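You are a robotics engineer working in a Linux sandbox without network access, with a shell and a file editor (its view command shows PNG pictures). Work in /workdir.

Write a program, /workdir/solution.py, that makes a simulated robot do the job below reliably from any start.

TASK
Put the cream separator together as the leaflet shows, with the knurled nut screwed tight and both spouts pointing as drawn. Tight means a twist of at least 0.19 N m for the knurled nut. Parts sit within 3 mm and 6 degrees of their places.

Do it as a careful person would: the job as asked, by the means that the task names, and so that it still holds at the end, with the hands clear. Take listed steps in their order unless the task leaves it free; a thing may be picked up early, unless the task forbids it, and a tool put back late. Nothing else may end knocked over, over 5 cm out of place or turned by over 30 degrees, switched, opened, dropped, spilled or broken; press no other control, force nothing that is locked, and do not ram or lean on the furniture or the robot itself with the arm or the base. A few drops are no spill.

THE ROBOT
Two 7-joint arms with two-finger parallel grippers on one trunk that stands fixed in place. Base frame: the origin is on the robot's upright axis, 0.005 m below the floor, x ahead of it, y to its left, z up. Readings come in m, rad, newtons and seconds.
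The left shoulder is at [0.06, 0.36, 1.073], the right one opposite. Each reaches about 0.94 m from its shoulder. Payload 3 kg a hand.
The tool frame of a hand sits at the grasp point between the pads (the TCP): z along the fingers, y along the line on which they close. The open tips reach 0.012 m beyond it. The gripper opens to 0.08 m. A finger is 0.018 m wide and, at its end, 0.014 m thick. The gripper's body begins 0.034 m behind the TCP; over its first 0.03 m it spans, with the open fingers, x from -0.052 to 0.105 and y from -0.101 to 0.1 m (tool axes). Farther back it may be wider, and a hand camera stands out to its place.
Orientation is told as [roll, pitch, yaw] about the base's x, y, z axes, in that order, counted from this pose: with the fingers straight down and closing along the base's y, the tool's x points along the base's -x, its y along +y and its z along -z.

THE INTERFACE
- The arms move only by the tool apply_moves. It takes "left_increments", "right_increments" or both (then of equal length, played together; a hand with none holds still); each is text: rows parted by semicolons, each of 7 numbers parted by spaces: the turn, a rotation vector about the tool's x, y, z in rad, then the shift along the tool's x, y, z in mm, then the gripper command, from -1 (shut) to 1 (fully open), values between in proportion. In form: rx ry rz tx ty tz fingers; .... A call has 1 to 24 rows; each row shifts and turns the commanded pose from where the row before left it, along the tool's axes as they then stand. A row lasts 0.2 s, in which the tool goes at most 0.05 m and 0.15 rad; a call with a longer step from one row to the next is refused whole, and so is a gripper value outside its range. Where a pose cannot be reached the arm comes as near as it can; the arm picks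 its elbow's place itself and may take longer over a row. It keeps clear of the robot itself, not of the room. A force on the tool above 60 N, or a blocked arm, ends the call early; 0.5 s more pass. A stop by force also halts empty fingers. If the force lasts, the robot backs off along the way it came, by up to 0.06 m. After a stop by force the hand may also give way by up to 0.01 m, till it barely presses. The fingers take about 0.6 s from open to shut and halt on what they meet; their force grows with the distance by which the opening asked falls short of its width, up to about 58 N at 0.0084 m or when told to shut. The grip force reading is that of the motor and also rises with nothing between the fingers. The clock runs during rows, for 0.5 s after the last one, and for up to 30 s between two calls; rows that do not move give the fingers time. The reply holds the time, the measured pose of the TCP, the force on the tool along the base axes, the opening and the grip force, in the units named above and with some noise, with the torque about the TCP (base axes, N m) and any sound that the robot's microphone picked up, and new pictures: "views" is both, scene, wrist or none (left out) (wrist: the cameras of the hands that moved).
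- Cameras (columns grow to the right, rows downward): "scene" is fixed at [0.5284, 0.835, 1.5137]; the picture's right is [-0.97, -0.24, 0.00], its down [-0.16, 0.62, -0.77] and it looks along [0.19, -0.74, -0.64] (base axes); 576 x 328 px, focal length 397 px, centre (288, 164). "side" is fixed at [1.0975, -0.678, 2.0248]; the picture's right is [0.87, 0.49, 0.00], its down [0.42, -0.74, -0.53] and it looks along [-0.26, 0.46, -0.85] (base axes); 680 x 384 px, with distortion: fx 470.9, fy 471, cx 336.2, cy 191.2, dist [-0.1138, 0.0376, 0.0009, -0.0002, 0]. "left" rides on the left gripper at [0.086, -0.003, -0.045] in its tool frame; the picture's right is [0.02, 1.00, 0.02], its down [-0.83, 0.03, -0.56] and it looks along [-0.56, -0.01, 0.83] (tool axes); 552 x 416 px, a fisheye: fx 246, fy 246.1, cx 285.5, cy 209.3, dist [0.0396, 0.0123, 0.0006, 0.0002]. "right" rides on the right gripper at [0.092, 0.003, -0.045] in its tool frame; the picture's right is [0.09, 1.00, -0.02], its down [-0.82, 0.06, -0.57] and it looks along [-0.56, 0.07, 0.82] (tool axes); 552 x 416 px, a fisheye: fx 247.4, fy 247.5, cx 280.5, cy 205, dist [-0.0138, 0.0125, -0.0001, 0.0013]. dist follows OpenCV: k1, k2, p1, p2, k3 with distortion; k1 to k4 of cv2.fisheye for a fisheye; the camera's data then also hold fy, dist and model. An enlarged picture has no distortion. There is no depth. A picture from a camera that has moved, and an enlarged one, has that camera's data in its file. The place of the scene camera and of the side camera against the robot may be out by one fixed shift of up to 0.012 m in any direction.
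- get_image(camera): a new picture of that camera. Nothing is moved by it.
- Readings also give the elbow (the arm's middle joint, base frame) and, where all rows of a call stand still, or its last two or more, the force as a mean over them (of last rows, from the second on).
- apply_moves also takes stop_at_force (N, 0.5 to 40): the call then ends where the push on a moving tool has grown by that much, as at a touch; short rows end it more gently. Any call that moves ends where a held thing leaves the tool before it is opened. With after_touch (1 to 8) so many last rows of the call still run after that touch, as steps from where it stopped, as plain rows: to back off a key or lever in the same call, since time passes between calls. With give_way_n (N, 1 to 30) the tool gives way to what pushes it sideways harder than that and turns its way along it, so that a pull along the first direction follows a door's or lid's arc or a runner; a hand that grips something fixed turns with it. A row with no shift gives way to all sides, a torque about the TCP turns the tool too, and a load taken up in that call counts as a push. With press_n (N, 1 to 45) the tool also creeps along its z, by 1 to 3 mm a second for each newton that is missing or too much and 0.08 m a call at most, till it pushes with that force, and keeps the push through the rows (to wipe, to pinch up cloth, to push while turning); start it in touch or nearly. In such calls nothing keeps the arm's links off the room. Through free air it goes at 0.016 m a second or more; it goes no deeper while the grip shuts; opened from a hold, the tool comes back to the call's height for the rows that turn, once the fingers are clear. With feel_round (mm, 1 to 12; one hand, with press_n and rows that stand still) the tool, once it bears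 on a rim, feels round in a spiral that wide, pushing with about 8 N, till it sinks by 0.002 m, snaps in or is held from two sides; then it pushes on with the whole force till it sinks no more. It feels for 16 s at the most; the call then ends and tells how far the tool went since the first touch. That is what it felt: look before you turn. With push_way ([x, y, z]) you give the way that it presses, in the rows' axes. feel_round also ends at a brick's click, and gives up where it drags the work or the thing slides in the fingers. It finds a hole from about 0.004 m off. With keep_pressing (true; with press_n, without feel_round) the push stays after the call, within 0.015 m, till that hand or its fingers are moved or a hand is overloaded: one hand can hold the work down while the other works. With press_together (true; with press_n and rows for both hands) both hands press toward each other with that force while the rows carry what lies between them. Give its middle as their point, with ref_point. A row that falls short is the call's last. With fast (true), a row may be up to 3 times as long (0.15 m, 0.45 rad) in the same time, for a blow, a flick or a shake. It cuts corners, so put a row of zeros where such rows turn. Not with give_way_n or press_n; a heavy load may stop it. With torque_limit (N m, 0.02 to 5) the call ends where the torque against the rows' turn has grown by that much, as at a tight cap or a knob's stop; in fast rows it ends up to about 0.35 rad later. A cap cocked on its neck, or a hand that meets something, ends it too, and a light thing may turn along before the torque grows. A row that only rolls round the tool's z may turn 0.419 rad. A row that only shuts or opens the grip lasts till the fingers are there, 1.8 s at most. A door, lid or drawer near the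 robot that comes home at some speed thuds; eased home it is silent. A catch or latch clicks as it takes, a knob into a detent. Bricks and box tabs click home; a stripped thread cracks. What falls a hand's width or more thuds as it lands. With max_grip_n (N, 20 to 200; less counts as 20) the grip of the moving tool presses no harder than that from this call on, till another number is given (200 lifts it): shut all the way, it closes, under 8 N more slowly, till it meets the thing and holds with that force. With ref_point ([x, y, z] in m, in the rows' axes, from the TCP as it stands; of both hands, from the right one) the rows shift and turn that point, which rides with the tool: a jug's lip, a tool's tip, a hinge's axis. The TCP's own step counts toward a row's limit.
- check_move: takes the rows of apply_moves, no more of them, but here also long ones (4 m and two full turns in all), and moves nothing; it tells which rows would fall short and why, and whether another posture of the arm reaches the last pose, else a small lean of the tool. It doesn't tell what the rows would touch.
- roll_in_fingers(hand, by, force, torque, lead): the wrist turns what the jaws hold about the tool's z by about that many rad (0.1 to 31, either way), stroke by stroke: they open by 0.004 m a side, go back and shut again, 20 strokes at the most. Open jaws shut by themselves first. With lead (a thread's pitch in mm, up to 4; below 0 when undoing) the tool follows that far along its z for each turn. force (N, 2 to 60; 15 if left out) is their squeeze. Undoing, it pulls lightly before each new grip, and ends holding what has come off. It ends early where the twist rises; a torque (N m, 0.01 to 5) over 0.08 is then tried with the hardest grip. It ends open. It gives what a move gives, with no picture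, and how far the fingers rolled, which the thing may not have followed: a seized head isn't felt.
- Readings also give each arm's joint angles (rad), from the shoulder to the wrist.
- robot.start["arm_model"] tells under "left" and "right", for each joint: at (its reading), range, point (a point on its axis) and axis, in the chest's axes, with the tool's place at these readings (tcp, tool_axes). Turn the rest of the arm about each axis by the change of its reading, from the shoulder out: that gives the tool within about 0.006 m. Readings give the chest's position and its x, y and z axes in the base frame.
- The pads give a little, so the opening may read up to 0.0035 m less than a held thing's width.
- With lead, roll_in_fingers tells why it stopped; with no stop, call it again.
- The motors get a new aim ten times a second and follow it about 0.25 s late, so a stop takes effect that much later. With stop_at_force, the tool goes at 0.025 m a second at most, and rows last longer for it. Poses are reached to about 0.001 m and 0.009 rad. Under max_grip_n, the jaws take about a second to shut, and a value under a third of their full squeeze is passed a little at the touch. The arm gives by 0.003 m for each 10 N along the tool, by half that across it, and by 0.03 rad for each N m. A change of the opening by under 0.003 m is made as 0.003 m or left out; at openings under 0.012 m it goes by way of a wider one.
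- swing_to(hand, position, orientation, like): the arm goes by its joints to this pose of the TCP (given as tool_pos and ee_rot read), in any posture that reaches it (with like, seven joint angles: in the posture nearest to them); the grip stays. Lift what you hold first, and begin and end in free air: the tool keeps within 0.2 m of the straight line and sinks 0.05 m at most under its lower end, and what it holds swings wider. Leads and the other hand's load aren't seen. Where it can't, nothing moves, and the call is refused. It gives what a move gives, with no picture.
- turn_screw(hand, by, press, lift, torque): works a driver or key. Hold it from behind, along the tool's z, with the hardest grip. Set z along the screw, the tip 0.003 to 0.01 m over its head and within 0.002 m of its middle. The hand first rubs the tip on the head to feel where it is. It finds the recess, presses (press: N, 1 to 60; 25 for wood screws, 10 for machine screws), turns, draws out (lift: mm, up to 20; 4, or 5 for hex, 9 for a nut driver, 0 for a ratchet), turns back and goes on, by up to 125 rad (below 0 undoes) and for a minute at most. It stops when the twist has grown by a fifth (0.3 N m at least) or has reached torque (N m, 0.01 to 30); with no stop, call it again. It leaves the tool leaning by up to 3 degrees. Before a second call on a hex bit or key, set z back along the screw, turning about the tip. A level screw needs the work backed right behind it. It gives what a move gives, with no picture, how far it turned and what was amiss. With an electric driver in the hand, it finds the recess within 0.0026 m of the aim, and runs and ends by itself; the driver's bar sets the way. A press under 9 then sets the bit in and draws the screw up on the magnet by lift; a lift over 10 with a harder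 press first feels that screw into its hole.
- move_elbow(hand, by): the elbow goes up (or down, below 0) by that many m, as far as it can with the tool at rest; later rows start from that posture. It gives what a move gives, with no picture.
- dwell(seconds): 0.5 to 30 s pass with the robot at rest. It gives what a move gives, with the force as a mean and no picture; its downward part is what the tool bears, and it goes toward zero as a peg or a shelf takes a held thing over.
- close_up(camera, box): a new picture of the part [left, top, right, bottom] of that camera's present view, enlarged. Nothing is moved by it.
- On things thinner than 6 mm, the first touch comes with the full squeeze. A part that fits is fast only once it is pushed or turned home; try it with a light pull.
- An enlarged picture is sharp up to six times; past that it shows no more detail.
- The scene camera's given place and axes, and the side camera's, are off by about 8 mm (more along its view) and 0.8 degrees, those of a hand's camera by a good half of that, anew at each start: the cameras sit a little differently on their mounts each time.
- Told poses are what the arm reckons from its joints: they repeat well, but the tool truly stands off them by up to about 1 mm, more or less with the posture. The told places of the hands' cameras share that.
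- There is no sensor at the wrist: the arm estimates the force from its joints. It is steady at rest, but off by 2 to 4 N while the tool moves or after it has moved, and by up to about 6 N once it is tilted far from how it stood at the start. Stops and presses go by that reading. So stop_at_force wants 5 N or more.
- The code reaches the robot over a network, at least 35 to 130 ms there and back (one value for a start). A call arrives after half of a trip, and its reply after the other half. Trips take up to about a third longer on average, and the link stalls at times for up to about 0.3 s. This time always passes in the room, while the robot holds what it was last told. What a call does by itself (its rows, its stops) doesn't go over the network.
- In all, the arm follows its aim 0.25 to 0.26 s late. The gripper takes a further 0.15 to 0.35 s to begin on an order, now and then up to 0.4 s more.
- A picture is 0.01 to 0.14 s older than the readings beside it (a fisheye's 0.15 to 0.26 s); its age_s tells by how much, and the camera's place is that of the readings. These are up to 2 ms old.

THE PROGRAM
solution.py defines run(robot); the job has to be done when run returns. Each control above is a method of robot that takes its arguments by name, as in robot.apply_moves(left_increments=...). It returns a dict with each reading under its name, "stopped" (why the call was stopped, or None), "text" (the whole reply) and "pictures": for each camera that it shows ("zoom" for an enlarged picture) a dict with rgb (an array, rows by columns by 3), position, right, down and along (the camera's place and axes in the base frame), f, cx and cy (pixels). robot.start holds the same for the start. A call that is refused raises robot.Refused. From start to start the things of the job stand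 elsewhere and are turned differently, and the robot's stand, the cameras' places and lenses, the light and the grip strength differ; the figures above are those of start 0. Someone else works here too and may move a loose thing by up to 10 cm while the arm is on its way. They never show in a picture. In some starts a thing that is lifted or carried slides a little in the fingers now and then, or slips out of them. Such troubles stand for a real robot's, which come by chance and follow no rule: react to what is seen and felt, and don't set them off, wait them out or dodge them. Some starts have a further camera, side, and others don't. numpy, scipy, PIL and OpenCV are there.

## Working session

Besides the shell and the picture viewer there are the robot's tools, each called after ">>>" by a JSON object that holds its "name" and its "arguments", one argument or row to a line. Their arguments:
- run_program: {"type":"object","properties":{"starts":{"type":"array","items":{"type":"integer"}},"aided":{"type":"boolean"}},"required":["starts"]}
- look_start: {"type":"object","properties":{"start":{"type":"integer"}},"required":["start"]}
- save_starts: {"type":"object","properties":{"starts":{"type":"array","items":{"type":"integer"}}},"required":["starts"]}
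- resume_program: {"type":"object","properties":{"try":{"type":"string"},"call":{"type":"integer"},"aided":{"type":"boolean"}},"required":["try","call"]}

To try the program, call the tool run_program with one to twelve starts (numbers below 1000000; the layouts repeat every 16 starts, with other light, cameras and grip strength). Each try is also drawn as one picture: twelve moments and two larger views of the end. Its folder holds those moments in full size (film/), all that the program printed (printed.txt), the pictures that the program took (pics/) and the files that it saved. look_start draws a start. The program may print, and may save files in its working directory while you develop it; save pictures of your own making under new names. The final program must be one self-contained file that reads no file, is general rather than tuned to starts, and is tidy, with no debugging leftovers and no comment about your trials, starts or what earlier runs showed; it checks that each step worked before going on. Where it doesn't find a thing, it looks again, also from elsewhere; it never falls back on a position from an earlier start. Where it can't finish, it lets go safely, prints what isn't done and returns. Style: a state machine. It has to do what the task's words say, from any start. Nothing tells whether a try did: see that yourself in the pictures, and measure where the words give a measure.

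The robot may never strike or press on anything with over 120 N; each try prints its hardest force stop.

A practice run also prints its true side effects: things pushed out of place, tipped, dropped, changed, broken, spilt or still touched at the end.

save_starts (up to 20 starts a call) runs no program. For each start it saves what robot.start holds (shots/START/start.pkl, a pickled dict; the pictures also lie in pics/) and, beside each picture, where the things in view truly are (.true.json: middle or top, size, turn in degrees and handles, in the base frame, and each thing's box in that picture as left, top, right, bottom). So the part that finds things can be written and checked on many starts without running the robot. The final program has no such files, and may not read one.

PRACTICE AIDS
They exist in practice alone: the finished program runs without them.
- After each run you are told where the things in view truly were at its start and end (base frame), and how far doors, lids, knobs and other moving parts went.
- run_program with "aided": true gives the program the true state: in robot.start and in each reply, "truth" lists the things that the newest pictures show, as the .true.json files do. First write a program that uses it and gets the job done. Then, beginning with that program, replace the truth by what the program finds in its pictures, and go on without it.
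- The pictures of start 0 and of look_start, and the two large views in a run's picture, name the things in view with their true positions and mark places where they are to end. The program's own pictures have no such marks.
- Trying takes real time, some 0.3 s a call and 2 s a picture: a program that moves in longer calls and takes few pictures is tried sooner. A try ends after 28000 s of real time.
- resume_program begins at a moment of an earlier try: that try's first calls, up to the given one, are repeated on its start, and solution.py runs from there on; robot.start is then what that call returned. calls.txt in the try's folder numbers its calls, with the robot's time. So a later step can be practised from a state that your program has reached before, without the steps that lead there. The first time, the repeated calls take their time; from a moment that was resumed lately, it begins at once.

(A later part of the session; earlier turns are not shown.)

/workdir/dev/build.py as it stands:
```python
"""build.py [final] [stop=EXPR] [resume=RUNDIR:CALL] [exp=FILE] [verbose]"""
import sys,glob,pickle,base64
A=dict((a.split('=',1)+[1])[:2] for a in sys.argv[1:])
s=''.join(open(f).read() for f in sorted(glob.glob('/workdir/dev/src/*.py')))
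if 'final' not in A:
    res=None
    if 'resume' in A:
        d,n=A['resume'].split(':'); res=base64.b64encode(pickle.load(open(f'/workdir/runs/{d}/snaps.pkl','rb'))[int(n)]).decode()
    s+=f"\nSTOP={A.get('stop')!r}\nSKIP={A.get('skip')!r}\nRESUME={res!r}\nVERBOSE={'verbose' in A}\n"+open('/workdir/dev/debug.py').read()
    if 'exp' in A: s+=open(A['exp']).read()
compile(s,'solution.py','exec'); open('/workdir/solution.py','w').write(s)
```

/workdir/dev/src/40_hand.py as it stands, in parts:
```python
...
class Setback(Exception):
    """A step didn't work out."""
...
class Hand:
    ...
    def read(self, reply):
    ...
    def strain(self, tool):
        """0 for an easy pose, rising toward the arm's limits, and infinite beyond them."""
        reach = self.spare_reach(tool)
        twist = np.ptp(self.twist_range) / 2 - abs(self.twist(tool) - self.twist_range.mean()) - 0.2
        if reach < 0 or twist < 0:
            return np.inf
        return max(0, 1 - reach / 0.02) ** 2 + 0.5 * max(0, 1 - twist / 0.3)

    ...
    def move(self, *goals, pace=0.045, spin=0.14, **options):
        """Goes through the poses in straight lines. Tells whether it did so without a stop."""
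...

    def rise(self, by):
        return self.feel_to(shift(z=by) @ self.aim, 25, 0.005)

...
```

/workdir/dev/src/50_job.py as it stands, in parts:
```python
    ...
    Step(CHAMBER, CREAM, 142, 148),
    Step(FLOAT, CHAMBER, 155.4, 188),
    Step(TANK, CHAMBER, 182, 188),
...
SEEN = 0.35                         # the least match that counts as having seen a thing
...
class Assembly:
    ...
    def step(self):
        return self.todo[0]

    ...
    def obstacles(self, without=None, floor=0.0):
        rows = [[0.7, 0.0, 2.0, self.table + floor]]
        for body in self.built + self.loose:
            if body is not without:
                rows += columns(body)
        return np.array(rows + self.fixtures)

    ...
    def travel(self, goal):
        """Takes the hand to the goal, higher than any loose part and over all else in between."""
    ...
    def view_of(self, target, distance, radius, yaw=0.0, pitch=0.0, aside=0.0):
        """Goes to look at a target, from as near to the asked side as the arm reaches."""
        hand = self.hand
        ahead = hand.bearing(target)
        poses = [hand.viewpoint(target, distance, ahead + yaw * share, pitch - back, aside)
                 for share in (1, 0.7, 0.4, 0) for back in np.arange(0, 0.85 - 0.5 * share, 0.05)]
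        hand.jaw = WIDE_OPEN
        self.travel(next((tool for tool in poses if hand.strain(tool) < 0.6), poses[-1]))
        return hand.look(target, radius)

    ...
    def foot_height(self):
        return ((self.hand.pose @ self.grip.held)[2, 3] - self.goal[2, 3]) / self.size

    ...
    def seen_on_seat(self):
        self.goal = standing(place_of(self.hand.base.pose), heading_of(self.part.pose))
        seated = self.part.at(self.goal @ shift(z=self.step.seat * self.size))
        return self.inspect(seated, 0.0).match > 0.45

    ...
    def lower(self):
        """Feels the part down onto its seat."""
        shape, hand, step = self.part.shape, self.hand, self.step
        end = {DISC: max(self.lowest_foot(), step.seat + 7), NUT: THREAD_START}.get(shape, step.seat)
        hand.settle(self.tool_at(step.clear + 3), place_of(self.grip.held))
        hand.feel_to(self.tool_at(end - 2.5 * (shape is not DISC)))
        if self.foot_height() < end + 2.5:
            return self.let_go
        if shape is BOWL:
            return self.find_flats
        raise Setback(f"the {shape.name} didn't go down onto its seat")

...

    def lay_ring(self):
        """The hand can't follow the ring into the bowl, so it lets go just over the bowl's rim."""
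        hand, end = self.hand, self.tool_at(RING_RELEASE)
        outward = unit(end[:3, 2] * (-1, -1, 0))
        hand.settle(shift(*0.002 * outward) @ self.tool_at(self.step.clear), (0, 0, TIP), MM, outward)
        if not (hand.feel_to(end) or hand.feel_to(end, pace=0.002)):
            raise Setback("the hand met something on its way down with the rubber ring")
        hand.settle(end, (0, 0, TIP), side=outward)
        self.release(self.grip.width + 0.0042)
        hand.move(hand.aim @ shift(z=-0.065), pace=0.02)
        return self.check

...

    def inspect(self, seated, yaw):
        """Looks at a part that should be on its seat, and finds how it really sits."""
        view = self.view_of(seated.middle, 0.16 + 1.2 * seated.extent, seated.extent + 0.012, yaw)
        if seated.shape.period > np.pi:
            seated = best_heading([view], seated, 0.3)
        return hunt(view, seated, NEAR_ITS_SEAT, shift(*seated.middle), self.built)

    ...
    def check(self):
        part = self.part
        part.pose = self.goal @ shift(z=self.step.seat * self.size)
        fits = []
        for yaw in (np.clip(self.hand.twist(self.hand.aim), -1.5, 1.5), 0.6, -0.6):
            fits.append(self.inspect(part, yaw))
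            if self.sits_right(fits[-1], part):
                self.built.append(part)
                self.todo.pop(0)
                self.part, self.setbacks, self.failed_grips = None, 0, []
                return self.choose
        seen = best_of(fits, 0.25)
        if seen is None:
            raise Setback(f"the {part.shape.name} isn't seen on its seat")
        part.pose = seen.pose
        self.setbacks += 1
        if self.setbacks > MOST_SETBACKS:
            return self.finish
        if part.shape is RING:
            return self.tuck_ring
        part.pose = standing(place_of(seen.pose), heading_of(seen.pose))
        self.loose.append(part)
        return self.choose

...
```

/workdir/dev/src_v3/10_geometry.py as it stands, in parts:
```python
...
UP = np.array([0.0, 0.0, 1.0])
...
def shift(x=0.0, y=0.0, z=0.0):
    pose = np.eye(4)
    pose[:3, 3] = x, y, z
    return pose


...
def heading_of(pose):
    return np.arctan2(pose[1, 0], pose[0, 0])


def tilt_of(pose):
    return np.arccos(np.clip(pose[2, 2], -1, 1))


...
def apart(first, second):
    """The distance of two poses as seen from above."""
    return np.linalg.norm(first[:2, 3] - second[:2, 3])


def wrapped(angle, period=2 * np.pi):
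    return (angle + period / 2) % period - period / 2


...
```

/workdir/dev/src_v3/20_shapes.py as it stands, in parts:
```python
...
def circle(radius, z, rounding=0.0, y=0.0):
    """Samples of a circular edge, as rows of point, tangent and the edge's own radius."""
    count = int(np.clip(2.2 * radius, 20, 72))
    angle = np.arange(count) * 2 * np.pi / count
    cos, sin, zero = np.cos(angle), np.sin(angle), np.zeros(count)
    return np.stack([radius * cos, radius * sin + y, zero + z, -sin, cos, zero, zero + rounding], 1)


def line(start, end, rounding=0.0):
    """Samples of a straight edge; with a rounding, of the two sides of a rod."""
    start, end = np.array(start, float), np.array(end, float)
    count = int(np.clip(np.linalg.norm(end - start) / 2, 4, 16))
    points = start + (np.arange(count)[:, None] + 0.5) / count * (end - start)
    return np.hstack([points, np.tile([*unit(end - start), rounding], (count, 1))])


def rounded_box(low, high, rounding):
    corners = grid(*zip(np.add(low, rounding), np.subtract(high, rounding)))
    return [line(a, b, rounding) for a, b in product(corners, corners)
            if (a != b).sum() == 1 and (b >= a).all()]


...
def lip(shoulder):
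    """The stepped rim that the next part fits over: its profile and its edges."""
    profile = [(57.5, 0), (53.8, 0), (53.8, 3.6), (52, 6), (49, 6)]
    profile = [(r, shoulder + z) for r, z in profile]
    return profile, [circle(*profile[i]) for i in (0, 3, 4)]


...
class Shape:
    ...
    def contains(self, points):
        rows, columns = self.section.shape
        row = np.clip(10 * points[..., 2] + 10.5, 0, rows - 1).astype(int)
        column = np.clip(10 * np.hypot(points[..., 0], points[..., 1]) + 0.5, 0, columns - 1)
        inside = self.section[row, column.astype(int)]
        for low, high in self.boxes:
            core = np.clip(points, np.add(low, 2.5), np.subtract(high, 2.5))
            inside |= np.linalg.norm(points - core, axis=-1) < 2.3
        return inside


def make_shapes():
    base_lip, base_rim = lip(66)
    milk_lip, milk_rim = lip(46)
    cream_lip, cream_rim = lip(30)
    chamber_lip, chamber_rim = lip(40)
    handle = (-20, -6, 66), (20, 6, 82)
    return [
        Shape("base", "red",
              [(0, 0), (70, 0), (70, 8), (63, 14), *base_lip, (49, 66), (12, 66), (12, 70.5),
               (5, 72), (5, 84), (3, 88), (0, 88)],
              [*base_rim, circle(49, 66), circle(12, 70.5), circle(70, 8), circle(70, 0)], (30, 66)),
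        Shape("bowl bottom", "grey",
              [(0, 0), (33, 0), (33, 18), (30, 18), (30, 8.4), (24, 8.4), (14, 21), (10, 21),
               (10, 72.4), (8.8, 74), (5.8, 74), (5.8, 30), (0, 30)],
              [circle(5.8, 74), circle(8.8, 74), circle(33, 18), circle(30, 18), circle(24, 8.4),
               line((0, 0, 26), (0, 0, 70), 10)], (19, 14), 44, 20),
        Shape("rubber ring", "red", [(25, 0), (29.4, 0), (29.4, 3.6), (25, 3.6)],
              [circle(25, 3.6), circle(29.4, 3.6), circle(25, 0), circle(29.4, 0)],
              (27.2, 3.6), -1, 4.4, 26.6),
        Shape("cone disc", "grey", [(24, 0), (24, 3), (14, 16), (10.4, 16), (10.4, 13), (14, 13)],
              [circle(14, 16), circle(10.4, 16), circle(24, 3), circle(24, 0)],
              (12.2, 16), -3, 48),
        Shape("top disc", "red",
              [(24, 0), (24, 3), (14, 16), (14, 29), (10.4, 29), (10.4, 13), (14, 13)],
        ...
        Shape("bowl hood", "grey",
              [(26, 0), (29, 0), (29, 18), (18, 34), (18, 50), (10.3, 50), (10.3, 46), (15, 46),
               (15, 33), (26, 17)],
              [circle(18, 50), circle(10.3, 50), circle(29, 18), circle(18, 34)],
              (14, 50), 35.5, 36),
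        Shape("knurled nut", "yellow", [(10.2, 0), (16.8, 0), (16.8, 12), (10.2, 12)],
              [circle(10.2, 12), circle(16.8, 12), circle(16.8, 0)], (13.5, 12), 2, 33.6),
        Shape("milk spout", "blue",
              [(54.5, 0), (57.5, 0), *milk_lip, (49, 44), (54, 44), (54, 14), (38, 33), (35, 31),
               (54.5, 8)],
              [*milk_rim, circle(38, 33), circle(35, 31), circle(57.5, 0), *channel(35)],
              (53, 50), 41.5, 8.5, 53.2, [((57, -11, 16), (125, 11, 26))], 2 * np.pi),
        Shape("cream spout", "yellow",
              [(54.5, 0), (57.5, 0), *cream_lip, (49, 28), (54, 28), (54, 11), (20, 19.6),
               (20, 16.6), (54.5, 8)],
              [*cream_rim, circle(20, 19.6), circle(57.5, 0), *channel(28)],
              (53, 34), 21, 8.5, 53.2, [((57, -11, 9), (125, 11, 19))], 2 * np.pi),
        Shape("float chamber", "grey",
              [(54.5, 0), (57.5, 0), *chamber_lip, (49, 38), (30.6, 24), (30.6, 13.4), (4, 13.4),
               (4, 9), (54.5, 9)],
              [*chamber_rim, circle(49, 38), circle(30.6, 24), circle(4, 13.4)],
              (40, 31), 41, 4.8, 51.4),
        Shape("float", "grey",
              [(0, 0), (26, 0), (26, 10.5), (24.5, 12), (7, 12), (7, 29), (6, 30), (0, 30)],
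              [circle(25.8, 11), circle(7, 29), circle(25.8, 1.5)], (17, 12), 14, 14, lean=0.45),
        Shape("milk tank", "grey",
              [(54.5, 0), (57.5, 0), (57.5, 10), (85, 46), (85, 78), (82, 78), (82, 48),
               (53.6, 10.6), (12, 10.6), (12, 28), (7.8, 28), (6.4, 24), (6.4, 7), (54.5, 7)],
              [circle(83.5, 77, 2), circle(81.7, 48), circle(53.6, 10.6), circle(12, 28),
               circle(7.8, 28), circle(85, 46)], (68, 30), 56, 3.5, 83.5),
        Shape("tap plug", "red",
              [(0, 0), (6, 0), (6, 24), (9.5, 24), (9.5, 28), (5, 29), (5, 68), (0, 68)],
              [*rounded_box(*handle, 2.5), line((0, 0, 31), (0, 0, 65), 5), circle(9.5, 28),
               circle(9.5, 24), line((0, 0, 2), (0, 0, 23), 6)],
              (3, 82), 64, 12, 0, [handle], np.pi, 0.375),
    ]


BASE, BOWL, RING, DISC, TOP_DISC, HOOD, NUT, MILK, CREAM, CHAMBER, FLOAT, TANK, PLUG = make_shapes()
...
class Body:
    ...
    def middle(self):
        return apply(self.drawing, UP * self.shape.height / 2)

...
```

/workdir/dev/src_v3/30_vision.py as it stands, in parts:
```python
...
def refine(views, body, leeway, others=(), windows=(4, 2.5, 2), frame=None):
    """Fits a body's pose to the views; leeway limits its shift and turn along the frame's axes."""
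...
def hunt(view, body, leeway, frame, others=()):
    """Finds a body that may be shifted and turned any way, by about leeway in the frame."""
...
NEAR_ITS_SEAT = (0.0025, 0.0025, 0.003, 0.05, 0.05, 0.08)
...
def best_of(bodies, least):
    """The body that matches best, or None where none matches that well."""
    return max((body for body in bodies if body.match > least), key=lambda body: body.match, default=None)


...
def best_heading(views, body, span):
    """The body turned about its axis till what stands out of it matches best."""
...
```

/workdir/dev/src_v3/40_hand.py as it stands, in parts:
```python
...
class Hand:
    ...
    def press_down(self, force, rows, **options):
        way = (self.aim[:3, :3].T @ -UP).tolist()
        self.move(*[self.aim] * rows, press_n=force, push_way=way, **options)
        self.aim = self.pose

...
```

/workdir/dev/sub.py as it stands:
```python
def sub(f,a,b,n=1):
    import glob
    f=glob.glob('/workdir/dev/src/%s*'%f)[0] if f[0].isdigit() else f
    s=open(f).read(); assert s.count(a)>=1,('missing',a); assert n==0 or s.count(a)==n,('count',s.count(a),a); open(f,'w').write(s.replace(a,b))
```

```bash
cd /workdir/dev && python3 - <<'EOF'
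from sub import sub
sub('20',"(33, 18), (30, 18), (30, 8.4)","(33, 17.4), (29.9, 17.4), (29.9, 8.4)")
sub('20',"circle(33, 18), circle(30, 18), circle(24, 8.4),\n               line","circle(33, 17.4), circle(29.9, 17.4),\n               circle(24, 8.4), line")
sub('20',"(20, 19.6),\n               (20, 16.6)","(20.5, 20.9),\n               (20.5, 17.9)")
sub('20',"circle(20, 19.6)","circle(20.5, 20.9)")
sub('20',"(52, 6), (49, 6)]","(52.1, 6), (49.2, 6)]")
sub('20',"(49, 44)","(49.2, 44)"); sub('20',"(49, 28)","(49.2, 28)")
sub('20',"(49, 38), (30.6, 24), (30.6, 13.4), (4, 13.4),\n               (4, 9)","(49.4, 38), (30.9, 24), (30.9, 13), (3.8, 13),\n               (3.8, 9)")
sub('20',"circle(49, 38), circle(30.6, 24), circle(4, 13.4)","circle(49.4, 38), circle(30.9, 24), circle(3.8, 13)")
sub('20',"circle(25.8, 11), circle(7, 29), circle(25.8, 1.5)","circle(25.85, 11.3), circle(6.95, 29.3), circle(25.85, 2.2)")
sub('20',"""(57.5, 10), (85, 46), (85, 78), (82, 78), (82, 48),
               (53.6, 10.6), (12, 10.6), (12, 28), (7.8, 28), (6.4, 24), (6.4, 7), (54.5, 7)],
              [circle(83.5, 77, 2), circle(81.7, 48), circle(53.6, 10.6), circle(12, 28),
               circle(7.8, 28), circle(85, 46)]""","""(57.5, 12), (85, 48), (85, 78), (82, 78), (81.6, 49.2),
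               (53.5, 12.3), (12, 12.3), (12, 29.5), (7.8, 29.5), (6.4, 26), (6.4, 8), (54.5, 8)],
              [circle(83.5, 77.2, 2), circle(81.4, 49.2), circle(53.5, 12.3), circle(12, 29.5),
               circle(7.8, 29.5), circle(85, 48)]""")
sub('20',"""[(0, 0), (6, 0), (6, 24), (9.5, 24), (9.5, 28), (5, 29), (5, 68), (0, 68)],
              [*rounded_box(*handle, 2.5), line((0, 0, 31), (0, 0, 65), 5), circle(9.5, 28),
               circle(9.5, 24), line((0, 0, 2), (0, 0, 23), 6)],""","""[(0, 0), (4.5, 0), (5.8, 2), (5.8, 26), (9.4, 26), (9.4, 30), (4.8, 31), (4.8, 68),
               (0, 68)],
              [*rounded_box(*handle, 3), line((0, 0, 32), (0, 0, 65), 4.8), circle(9.4, 30),
               circle(9.4, 26.2), line((0, 0, 4), (0, 0, 24), 5.8), circle(5.85, 2.2)],""")
sub('20',"handle = (-20, -6, 66), (20, 6, 82)","handle = (-20, -5.9, 66.1), (20, 5.9, 82)")
sub('20',"np.add(low, 2.5), np.subtract(high, 2.5))","np.add(low, 3), np.subtract(high, 3))")
sub('20',"axis=-1) < 2.3","axis=-1) < 2.8")
sub('50',"CHAMBER, 155.4","CHAMBER, 155")
sub('40',"    def rise(self","""    def press_down(self, force):
        way = (self.aim[:3, :3].T @ -UP).tolist()
        self.move(*[self.aim] * 8, press_n=force, push_way=way)
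        self.aim = self.pose

    def rise(self""")
sub('50',"""        if self.foot_height() < end + 2.5:
            return self.let_go
""","""        if shape is PLUG and self.foot_height() < end + 10:
            return self.press_home
        if self.foot_height() < end + 2.5:
            return self.let_go
""")
sub('50',"    def lay_ring(self):",'''    def press_home(self):
        """The plug is a push fit over its last millimetres."""
        for force in (30, 44):
            self.hand.press_down(force)
            if self.foot_height() < self.step.seat + 1.5:
                break
        return self.let_go

    def lay_ring(self):''')
sub('50',"""        for body in self.built + self.loose:
            if body is not without:""","""        inside = (without and without.shape in (FLOAT, PLUG)
                  and apart(without.pose, self.built[0].pose) < 0.01)
        for body in self.loose if inside else self.built + self.loose:
            if body is not without:""")
sub('50',"""        self.travel(next((tool for tool in poses if hand.strain(tool) < 0.6), poses[-1]))
""","""        self.travel(next((tool for tool in poses if hand.strain(tool) < 0.6), poses[-1]))
""")
s=open('src/50_job.py').read()
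a=s.index('    def inspect('); b=s.index("        if seen is None:\n            raise Setback(f\"the {part.shape.name} isn't seen on its seat")
s=s[:a]+'''    def inspect(self, seated):
        """Looks at a part that should be on its seat, if need be from several sides.

        Gives the part as it really sits, or None where it isn't seen there.
        """
        frame, views, seen = shift(*seated.middle), [], None
        first = np.clip(self.hand.twist(self.hand.aim), -1.5, 1.5)
        for yaw in (first, first - np.copysign(1.4, first), first - np.copysign(0.7, first)):
            views.append(self.view_of(seated.middle, 0.16 + 1.2 * seated.extent,
                                      seated.extent + 0.012, yaw))
            guess = best_heading(views, seated, 0.3) if seated.shape.period > np.pi else seated
            fits = [hunt(views[-1], guess, NEAR_ITS_SEAT, frame, self.built)]
            if len(views) > 1:
                fits = [refine(views, body, NEAR_ITS_SEAT, self.built, (6, 4, 2.5, 2), frame)
                        for body in fits + [guess, seen or guess]]
            seen = best_of([body for body in fits if body.middle[2] > seated.middle[2] - 0.006], 0.25)
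            if seen and self.sits_right(seen, seated, 0.0018):
                break
        return seen

    def sits_right(self, seen, seated, within=0.0026):
        shape = seen.shape
        twist = heading_of(seen.pose) - self.heading - self.drawn.get(shape, 0.0)
        return (seen.match > SEEN and np.linalg.norm(seen.middle - seated.middle) < within
                and tilt_of(seen.pose) < 0.06
                and (not shape.period or abs(wrapped(twist, shape.period)) < 0.075))

    def check(self):
        part = self.part
        part.pose = self.goal @ shift(z=self.step.seat * self.size)
        seen = self.inspect(part)
        if seen and self.sits_right(seen, part):
            self.built.append(part)
            self.todo.pop(0)
            self.part, self.setbacks, self.failed_grips = None, 0, []
            return self.choose
'''+s[b:]
open('src/50_job.py','w').write(s)
sub('50',"return self.inspect(seated, 0.0).match > 0.45","seen = self.inspect(seated)\n        return seen and seen.match > 0.45")
EOF
python3 build.py
```

```text
(no output)
```

>>> {"name": "run_program", "arguments": {
  "starts": [16,18,19,22,23,24],
  "aided": true
}}

```text
start 16: the program ran to its end; ended at 662 s after 322 calls; force stops 0; side effects: none; picture: runs/034_start16/film.png
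truly, at the start (base frame, m): bowl bottom middle [0.596, 0.047, 0.782], turned -91.0 degrees; rubber ring middle [0.678, -0.29, 0.766]; cone disc middle [0.615, -0.208, 0.772], turned -163.0 degrees; cone disc middle [0.607, -0.282, 0.772], turned -16.0 degrees; cone disc middle [0.599, -0.357, 0.772], turned -140.0 degrees; cone disc middle [0.591, -0.431, 0.772], turned -45.0 degrees; top disc middle [0.686, -0.216, 0.778], turned -99.0 degrees; bowl hood middle [0.84, -0.152, 0.77], turned -92.0 degrees; milk spout middle [0.634, 0.315, 0.771], turned -94.0 degrees; cream spout middle [0.887, -0.294, 0.763], turned 75.0 degrees; float chamber middle [0.856, 0.061, 0.768], turned -142.0 degrees; float middle [0.578, 0.174, 0.76], turned -109.0 degrees; milk tank middle [0.849, 0.412, 0.784], turned -86.0 degrees; tap plug middle [0.648, -0.453, 0.796], turned -130.0 degrees; knurled nut middle [0.677, -0.378, 0.761], turned 103.0 degrees; drying board middle [0.639, -0.323, 0.763], turned -96.0 degrees
truly, at the end (base frame, m): bowl bottom middle [0.725, -0.003, 0.854], turned -91.0 degrees; rubber ring middle [0.726, -0.002, 0.827]; cone disc middle [0.725, -0.003, 0.835], turned -150.0 degrees; cone disc middle [0.725, -0.003, 0.839], turned 0.0 degrees; cone disc middle [0.61, -0.276, 0.774], turned -141.0 degrees; cone disc middle [0.726, -0.003, 0.845], turned -18.0 degrees; top disc middle [0.686, -0.216, 0.778], turned -99.0 degrees; bowl hood middle [0.84, -0.152, 0.77], turned -92.0 degrees; milk spout middle [0.634, 0.315, 0.771], turned -94.0 degrees; cream spout middle [0.887, -0.294, 0.763], turned 75.0 degrees; float chamber middle [0.856, 0.061, 0.768], turned -142.0 degrees; float middle [0.578, 0.174, 0.76], turned -109.0 degrees; milk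 tank middle [0.849, 0.412, 0.784], turned -86.0 degrees; tap plug middle [0.648, -0.453, 0.796], turned -130.0 degrees; knurled nut middle [0.677, -0.378, 0.761], turned 103.0 degrees
carry: the right arm was stopped on its way
choose: the cone disc can't be reached
choose: the cone disc can't be reached
look_for: the cone disc wasn't found
choose: the cone disc can't be reached
choose: the cone disc can't be reached
look_for: the cone disc wasn't found
choose: the cone disc can't be reached
choose: the cone disc can't be reached
look_for: the cone disc wasn't found
Not done: the cone disc isn't in its place.
Not done: the top disc isn't in its place.
Not done: the bowl hood isn't in its place.
Not done: the knurled nut isn't in its place.
Not done: the milk spout isn't in its place.
Not done: the cream spout isn't in its place.
Not done: the float chamber isn't in its place.
Not done: the float isn't in its place.
Not done: the milk tank isn't in its place.
Not done: the tap plug isn't in its place.
done 5, real 554 s

start 18: the program ran to its end; ended at 488 s after 248 calls; force stops 6, the hardest at 66 N; side effects: sep board was pushed out of place; picture: runs/034_start18/film.png
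truly, at the start (base frame, m): bowl bottom middle [0.832, -0.001, 0.786], turned -68.0 degrees; rubber ring middle [0.701, -0.127, 0.768]; cone disc middle [0.603, -0.076, 0.775], turned -106.0 degrees; cone disc middle [0.628, -0.152, 0.775], turned -73.0 degrees; cone disc middle [0.652, -0.229, 0.775], turned 9.0 degrees; cone disc middle [0.677, -0.305, 0.775], turned 77.0 degrees; top disc middle [0.677, -0.052, 0.782], turned 56.0 degrees; bowl hood middle [0.575, 0.141, 0.773], turned -101.0 degrees; milk spout middle [0.726, 0.514, 0.774], turned -84.0 degrees; cream spout middle [0.896, -0.234, 0.765], turned 132.0 degrees; float chamber middle [0.799, 0.225, 0.771], turned -120.0 degrees; float middle [0.663, 0.212, 0.762], turned -92.0 degrees; milk tank middle [0.573, 0.399, 0.788], turned -77.0 degrees; tap plug middle [0.746, -0.259, 0.801], turned 52.0 degrees; knurled nut middle [0.719, -0.214, 0.763], turned -35.0 degrees; drying board middle [0.677, -0.179, 0.766], turned -72.0 degrees
truly, at the end (base frame, m): bowl bottom middle [0.712, 0.1, 0.863], turned -75.0 degrees; rubber ring middle [0.746, -0.266, 0.768]; cone disc middle [0.654, -0.209, 0.775], turned -111.0 degrees; cone disc middle [0.672, -0.287, 0.775], turned -78.0 degrees; cone disc middle [0.689, -0.366, 0.775], turned 6.0 degrees; cone disc middle [0.706, -0.444, 0.775], turned 69.0 degrees; top disc middle [0.579, 0.24, 0.762], turned 113.0 degrees; bowl hood middle [0.575, 0.141, 0.773], turned -101.0 degrees; milk spout middle [0.726, 0.514, 0.774], turned -84.0 degrees; cream spout middle [0.896, -0.234, 0.765], turned 132.0 degrees; float chamber middle [0.799, 0.225, 0.771], turned -120.0 degrees; float middle [0.663, 0.212, 0.762], turned -92.0 degrees; milk tank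 middle [0.573, 0.399, 0.788], turned -77.0 degrees; tap plug middle [0.823, -0.255, 0.756], turned 174.0 degrees; knurled nut middle [0.749, -0.324, 0.763], turned -30.0 degrees
approach: the bowl bottom is no longer where it was
take: the hand met something on its way to the rubber ring
take: the hand met something on its way to the rubber ring
take: the hand met something on its way to the rubber ring
take: the hand met something on its way to the rubber ring
approach: the rubber ring is no longer where it was
take: the hand met something on its way to the rubber ring
take: the hand met something on its way to the rubber ring
approach: the tap plug is no longer where it was
Not done: the rubber ring isn't in its place.
Not done: the cone disc isn't in its place.
Not done: the cone disc isn't in its place.
Not done: the cone disc isn't in its place.
Not done: the cone disc isn't in its place.
Not done: the top disc isn't in its place.
Not done: the bowl hood isn't in its place.
Not done: the knurled nut isn't in its place.
Not done: the milk spout isn't in its place.
Not done: the cream spout isn't in its place.
Not done: the float chamber isn't in its place.
Not done: the float isn't in its place.
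Not done: the milk tank isn't in its place.
Not done: the tap plug isn't in its place.
done 1, real 550 s

start 19: the program ran to its end; ended at 414 s after 218 calls; force stops 0; side effects: none; picture: runs/034_start19/film.png
truly, at the start (base frame, m): bowl bottom middle [0.808, -0.12, 0.783], turned -103.0 degrees; rubber ring middle [0.656, -0.25, 0.768]; cone disc middle [0.596, -0.171, 0.773], turned 55.0 degrees; cone disc middle [0.587, -0.242, 0.773], turned -154.0 degrees; cone disc middle [0.577, -0.313, 0.773], turned -177.0 degrees; cone disc middle [0.567, -0.384, 0.773], turned 41.0 degrees; top disc middle [0.664, -0.18, 0.78], turned -150.0 degrees; bowl hood middle [0.677, 0.063, 0.771], turned -52.0 degrees; milk spout middle [0.624, 0.254, 0.772], turned -74.0 degrees; cream spout middle [0.818, -0.274, 0.765], turned 73.0 degrees; float chamber middle [0.804, 0.166, 0.77], turned -70.0 degrees; float middle [0.583, 0.091, 0.762], turned -98.0 degrees; milk tank middle [0.821, 0.362, 0.785], turned -99.0 degrees; tap plug middle [0.649, -0.378, 0.796], turned -48.0 degrees; knurled nut middle [0.666, -0.307, 0.763], turned -131.0 degrees; drying board middle [0.616, -0.282, 0.765], turned -98.0 degrees
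truly, at the end (base frame, m): bowl bottom middle [0.725, -0.048, 0.852], turned -91.0 degrees; rubber ring middle [0.656, -0.25, 0.768]; cone disc middle [0.596, -0.171, 0.773], turned 55.0 degrees; cone disc middle [0.587, -0.242, 0.773], turned -154.0 degrees; cone disc middle [0.577, -0.313, 0.773], turned -177.0 degrees; cone disc middle [0.567, -0.384, 0.773], turned 41.0 degrees; top disc middle [0.581, -0.019, 0.761], turned -150.0 degrees; bowl hood middle [0.677, 0.063, 0.771], turned -52.0 degrees; milk spout middle [0.624, 0.254, 0.772], turned -74.0 degrees; cream spout middle [0.806, -0.147, 0.765], turned 77.0 degrees; float chamber middle [0.804, 0.166, 0.77], turned -70.0 degrees; float middle [0.583, 0.091, 0.762], turned -98.0 degrees; milk tank middle [0.821, 0.362, 0.785], turned -99.0 degrees; tap plug middle [0.649, -0.378, 0.796], turned -48.0 degrees; knurled nut middle [0.666, -0.307, 0.763], turned -131.0 degrees
approach: the tap plug is no longer where it was
Not done: the rubber ring isn't in its place.
Not done: the cone disc isn't in its place.
Not done: the cone disc isn't in its place.
Not done: the cone disc isn't in its place.
Not done: the cone disc isn't in its place.
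Not done: the top disc isn't in its place.
Not done: the bowl hood isn't in its place.
Not done: the knurled nut isn't in its place.
Not done: the milk spout isn't in its place.
Not done: the cream spout isn't in its place.
Not done: the float chamber isn't in its place.
Not done: the float isn't in its place.
Not done: the milk tank isn't in its place.
Not done: the tap plug isn't in its place.
done 1, real 340 s

start 22: the program ran to its end; ended at 1076 s after 543 calls; force stops 0; side effects: sep plug is still touched; picture: runs/034_start22/film.png
truly, at the start (base frame, m): bowl bottom middle [0.847, -0.061, 0.783], turned -55.0 degrees; rubber ring middle [0.696, -0.184, 0.768]; cone disc middle [0.616, -0.129, 0.774], turned 1.0 degrees; cone disc middle [0.63, -0.197, 0.774], turned 7.0 degrees; cone disc middle [0.644, -0.265, 0.774], turned -62.0 degrees; cone disc middle [0.658, -0.333, 0.774], turned -27.0 degrees; top disc middle [0.682, -0.116, 0.78], turned -93.0 degrees; bowl hood middle [0.608, -0.019, 0.772], turned -109.0 degrees; milk spout middle [0.617, 0.287, 0.773], turned -104.0 degrees; cream spout middle [0.918, -0.231, 0.765], turned 73.0 degrees; float chamber middle [0.795, 0.184, 0.77], turned -70.0 degrees; float middle [0.6, 0.068, 0.763], turned -88.0 degrees; milk tank middle [0.778, 0.333, 0.785], turned -99.0 degrees; tap plug middle [0.723, -0.32, 0.796], turned -174.0 degrees; knurled nut middle [0.716, -0.255, 0.764], turned -43.0 degrees; drying board middle [0.67, -0.225, 0.766], turned -78.0 degrees
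truly, at the end (base frame, m): bowl bottom middle [0.745, -0.003, 0.85], turned -28.0 degrees; rubber ring middle [0.746, -0.004, 0.825]; cone disc middle [0.745, -0.003, 0.832], turned -4.0 degrees; cone disc middle [0.745, -0.003, 0.836], turned 26.0 degrees; cone disc middle [0.745, -0.003, 0.84], turned -64.0 degrees; cone disc middle [0.745, -0.003, 0.844], turned -4.0 degrees; top disc middle [0.745, -0.003, 0.854], turned -94.0 degrees; bowl hood middle [0.745, -0.003, 0.85], turned -110.0 degrees; milk spout middle [0.728, 0.024, 0.834], turned 122.0 degrees; cream spout middle [0.724, -0.026, 0.869], turned -129.0 degrees; float chamber middle [0.743, -0.001, 0.901], turned -84.0 degrees; float middle [0.739, 0.001, 0.906], turned -92.0 degrees; milk tank middle [0.822, -0.068, 0.82], turned -132.0 degrees; tap plug middle [0.108, 0.018, 0.178], turned -163.0 degrees; knurled nut middle [0.745, -0.003, 0.879], turned 39.0 degrees
lower: the tap plug didn't go down onto its seat
check: the tap plug isn't seen on its seat
approach: the tap plug is no longer where it was
choose: the tap plug can't be reached
approach: the tap plug is no longer where it was
approach: the tap plug is no longer where it was
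choose: the tap plug can't be reached
approach: the tap plug is no longer where it was
approach: the tap plug is no longer where it was
Not done: the tap plug isn't in its place.
done 14, real 1266 s

start 23: the program ran to its end; ended at 309 s after 164 calls; force stops 0; side effects: sep disc3 is still touched; picture: runs/034_start23/film.png
truly, at the start (base frame, m): bowl bottom middle [0.856, -0.279, 0.773], turned -91.0 degrees; rubber ring middle [0.641, -0.309, 0.757]; cone disc middle [0.606, -0.215, 0.763], turned 157.0 degrees; cone disc middle [0.576, -0.283, 0.763], turned -141.0 degrees; cone disc middle [0.546, -0.35, 0.763], turned -33.0 degrees; cone disc middle [0.515, -0.417, 0.763], turned -132.0 degrees; top disc middle [0.671, -0.244, 0.77], turned -66.0 degrees; bowl hood middle [0.606, -0.052, 0.762], turned -117.0 degrees; milk spout middle [0.783, -0.438, 0.762], turned 112.0 degrees; cream spout middle [0.873, 0.262, 0.755], turned 84.0 degrees; float chamber middle [0.865, 0.061, 0.76], turned -121.0 degrees; float middle [0.669, -0.008, 0.752], turned -122.0 degrees; milk tank middle [0.699, 0.189, 0.775], turned -105.0 degrees; tap plug middle [0.57, -0.43, 0.787], turned -61.0 degrees; knurled nut middle [0.62, -0.386, 0.753], turned 113.0 degrees; drying board middle [0.593, -0.331, 0.755], turned -114.0 degrees
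truly, at the end (base frame, m): bowl bottom middle [0.734, -0.12, 0.844], turned -45.0 degrees; rubber ring middle [0.641, -0.309, 0.757]; cone disc middle [0.606, -0.215, 0.763], turned 157.0 degrees; cone disc middle [0.801, -0.261, 0.745], turned -141.0 degrees; cone disc middle [0.545, -0.349, 0.986], turned -33.0 degrees; cone disc middle [0.515, -0.417, 0.763], turned -132.0 degrees; top disc middle [0.741, 0.04, 0.751], turned 48.0 degrees; bowl hood middle [0.606, -0.052, 0.762], turned -117.0 degrees; milk spout middle [0.783, -0.438, 0.762], turned 112.0 degrees; cream spout middle [0.873, 0.262, 0.755], turned 84.0 degrees; float chamber middle [0.865, 0.061, 0.76], turned -121.0 degrees; float middle [0.669, -0.008, 0.752], turned -122.0 degrees; milk tank middle [0.699, 0.189, 0.775], turned -105.0 degrees; tap plug middle [0.57, -0.43, 0.787], turned -61.0 degrees; knurled nut middle [0.62, -0.386, 0.753], turned 113.0 degrees; drying board middle [0.593, -0.331, 0.755], turned -114.0 degrees
approach: the tap plug is no longer where it was
set_down: there is no free spot for the cone disc
set_down: there is no free spot for the cone disc
set_down: there is no free spot for the cone disc
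set_down: there is no free spot for the cone disc
set_down: there is no free spot for the cone disc
set_down: there is no free spot for the cone disc
Not done: the rubber ring isn't in its place.
Not done: the cone disc isn't in its place.
Not done: the cone disc isn't in its place.
Not done: the cone disc isn't in its place.
Not done: the cone disc isn't in its place.
Not done: the top disc isn't in its place.
Not done: the bowl hood isn't in its place.
Not done: the knurled nut isn't in its place.
Not done: the milk spout isn't in its place.
Not done: the cream spout isn't in its place.
Not done: the float chamber isn't in its place.
Not done: the float isn't in its place.
Not done: the milk tank isn't in its place.
Not done: the tap plug isn't in its place.
finish: there is no free spot for the cone disc
done 1, real 268 s

start 24: the program ran to its end; ended at 460 s after 238 calls; force stops 6, the hardest at 66 N; side effects: sep board was pushed out of place; picture: runs/034_start24/film.png
truly, at the start (base frame, m): bowl bottom middle [0.854, -0.154, 0.78], turned -122.0 degrees; rubber ring middle [0.672, -0.262, 0.762]; cone disc middle [0.594, -0.181, 0.769], turned 142.0 degrees; cone disc middle [0.594, -0.262, 0.769], turned 125.0 degrees; cone disc middle [0.594, -0.343, 0.769], turned 20.0 degrees; cone disc middle [0.594, -0.424, 0.769], turned -177.0 degrees; top disc middle [0.672, -0.181, 0.776], turned -101.0 degrees; bowl hood middle [0.598, 0.092, 0.767], turned -71.0 degrees; milk spout middle [0.621, 0.315, 0.768], turned -88.0 degrees; cream spout middle [0.89, -0.295, 0.759], turned 79.0 degrees; float chamber middle [0.87, 0.158, 0.764], turned -102.0 degrees; float middle [0.719, 0.136, 0.756], turned -98.0 degrees;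 milk tank middle [0.847, 0.415, 0.782], turned -69.0 degrees; tap plug middle [0.675, -0.397, 0.795], turned 34.0 degrees; knurled nut middle [0.649, -0.326, 0.757], turned 171.0 degrees; drying board middle [0.633, -0.302, 0.76], turned -90.0 degrees
truly, at the end (base frame, m): bowl bottom middle [0.725, -0.002, 0.857], turned -99.0 degrees; rubber ring middle [0.67, -0.403, 0.762]; cone disc middle [0.591, -0.325, 0.769], turned 145.0 degrees; cone disc middle [0.592, -0.406, 0.769], turned 125.0 degrees; cone disc middle [0.593, -0.487, 0.769], turned 20.0 degrees; cone disc middle [0.593, -0.567, 0.769], turned -180.0 degrees; top disc middle [0.6, 0.003, 0.755], turned -101.0 degrees; bowl hood middle [0.598, 0.092, 0.767], turned -71.0 degrees; milk spout middle [0.621, 0.315, 0.768], turned -88.0 degrees; cream spout middle [0.89, -0.295, 0.759], turned 79.0 degrees; float chamber middle [0.87, 0.158, 0.764], turned -102.0 degrees; float middle [0.719, 0.136, 0.756], turned -98.0 degrees; milk tank middle [0.847, 0.415, 0.782], turned -69.0 degrees; tap plug middle [0.672, -0.484, 0.76], turned -17.0 degrees; knurled nut middle [0.642, -0.454, 0.757], turned 174.0 degrees
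take: the hand met something on its way to the rubber ring
take: the hand met something on its way to the rubber ring
take: the hand met something on its way to the rubber ring
approach: the rubber ring is no longer where it was
approach: the rubber ring is no longer where it was
take: the hand met something on its way to the rubber ring
take: the hand met something on its way to the rubber ring
take: the hand met something on its way to the cone disc
Not done: the rubber ring isn't in its place.
Not done: the cone disc isn't in its place.
Not done: the cone disc isn't in its place.
Not done: the cone disc isn't in its place.
Not done: the cone disc isn't in its place.
Not done: the top disc isn't in its place.
Not done: the bowl hood isn't in its place.
Not done: the knurled nut isn't in its place.
Not done: the milk spout isn't in its place.
Not done: the cream spout isn't in its place.
Not done: the float chamber isn't in its place.
Not done: the float isn't in its place.
Not done: the milk tank isn't in its place.
Not done: the tap plug isn't in its place.
done 1, real 505 s
```

```bash
cd /workdir/runs; for d in 034*; do echo $d; grep -E 'left the tool|Error|leant|limit' $d/log.txt | head -5 | tr -s ' '| cut -c1-200; done
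```

```text
034_start16
 #168 {} [ 641.4 -238.8 866. ] F [0.1, -1.1, 1.4] Tz 0.0 o 0.0 27.3 stopped in row 8 (right hand): the held thing left the tool; the commanded pose is now the measured one
034_start18
 #118 {} [ 695.7 -100.4 798.2] F [-3.2, 1.6, 5.3] Tz 0.09 o 0.0168 1.4 stopped in row 3 (left hand): the force on the tool passed its limit at 66 N (the readings are from after the stop); the commande
 #135 {} [ 703.7 -128.4 797.9] F [1.3, -1.0, 5.0] Tz -0.25 o 0.0165 0.0 stopped in row 2 (right hand): the force on the tool passed its limit at 65 N (the readings are from after the stop); the comman
 #166 {} [ 711.7 -150.2 797.8] F [1.4, -1.2, 5.3] Tz -0.12 o 0.0162 0.0 stopped in row 3 (right hand): the force on the tool passed its limit at 61 N (the readings are from after the stop); the comman
 #182 {} [ 719.1 -171.9 797.6] F [0.2, -1.6, 5.5] Tz -0.11 o 0.0172 0.2 stopped in row 3 (right hand): the force on the tool passed its limit at 63 N (the readings are from after the stop); the comman
 #223 {} [ 728.2 -191.1 797.9] F [2.2, -2.1, 6.0] Tz -0.15 o 0.0168 0.0 stopped in row 2 (right hand): the force on the tool passed its limit at 62 N (the readings are from after the stop); the comman
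034_start19
034_start22
034_start23
034_start24
 #109 {} [ 675.4 -231.6 791.6] F [-0.7, 0.7, 3.8] Tz 0.13 o 0.0173 0.4 stopped in row 2 (right hand): the force on the tool passed its limit at 61 N (the readings are from after the stop); the command
 #124 {} [ 675.5 -260. 791.6] F [1.1, -3.4, 4.7] Tz 0.09 o 0.0168 0.1 stopped in row 3 (right hand): the force on the tool passed its limit at 62 N (the readings are from after the stop); the commande
 #156 {} [ 675.7 -282.7 792. ] F [-3.4, -2.4, 6.6] Tz 0.14 o 0.0163 0.0 stopped in row 3 (right hand): the force on the tool passed its limit at 61 N (the readings are from after the stop); the comman
 #202 {} [ 675.8 -315.4 791.5] F [2.3, -3.9, 4.4] Tz 0.02 o 0.0161 0.1 stopped in row 3 (right hand): the force on the tool passed its limit at 66 N (the readings are from after the stop); the command
 #215 {} [ 672.5 -336.6 792.3] F [2.7, -2.7, -0.7] Tz 0.01 o 0.072 5.5 stopped in row 2 (right hand): the force on the tool passed its limit at 60 N (the readings are from after the stop); the command
```

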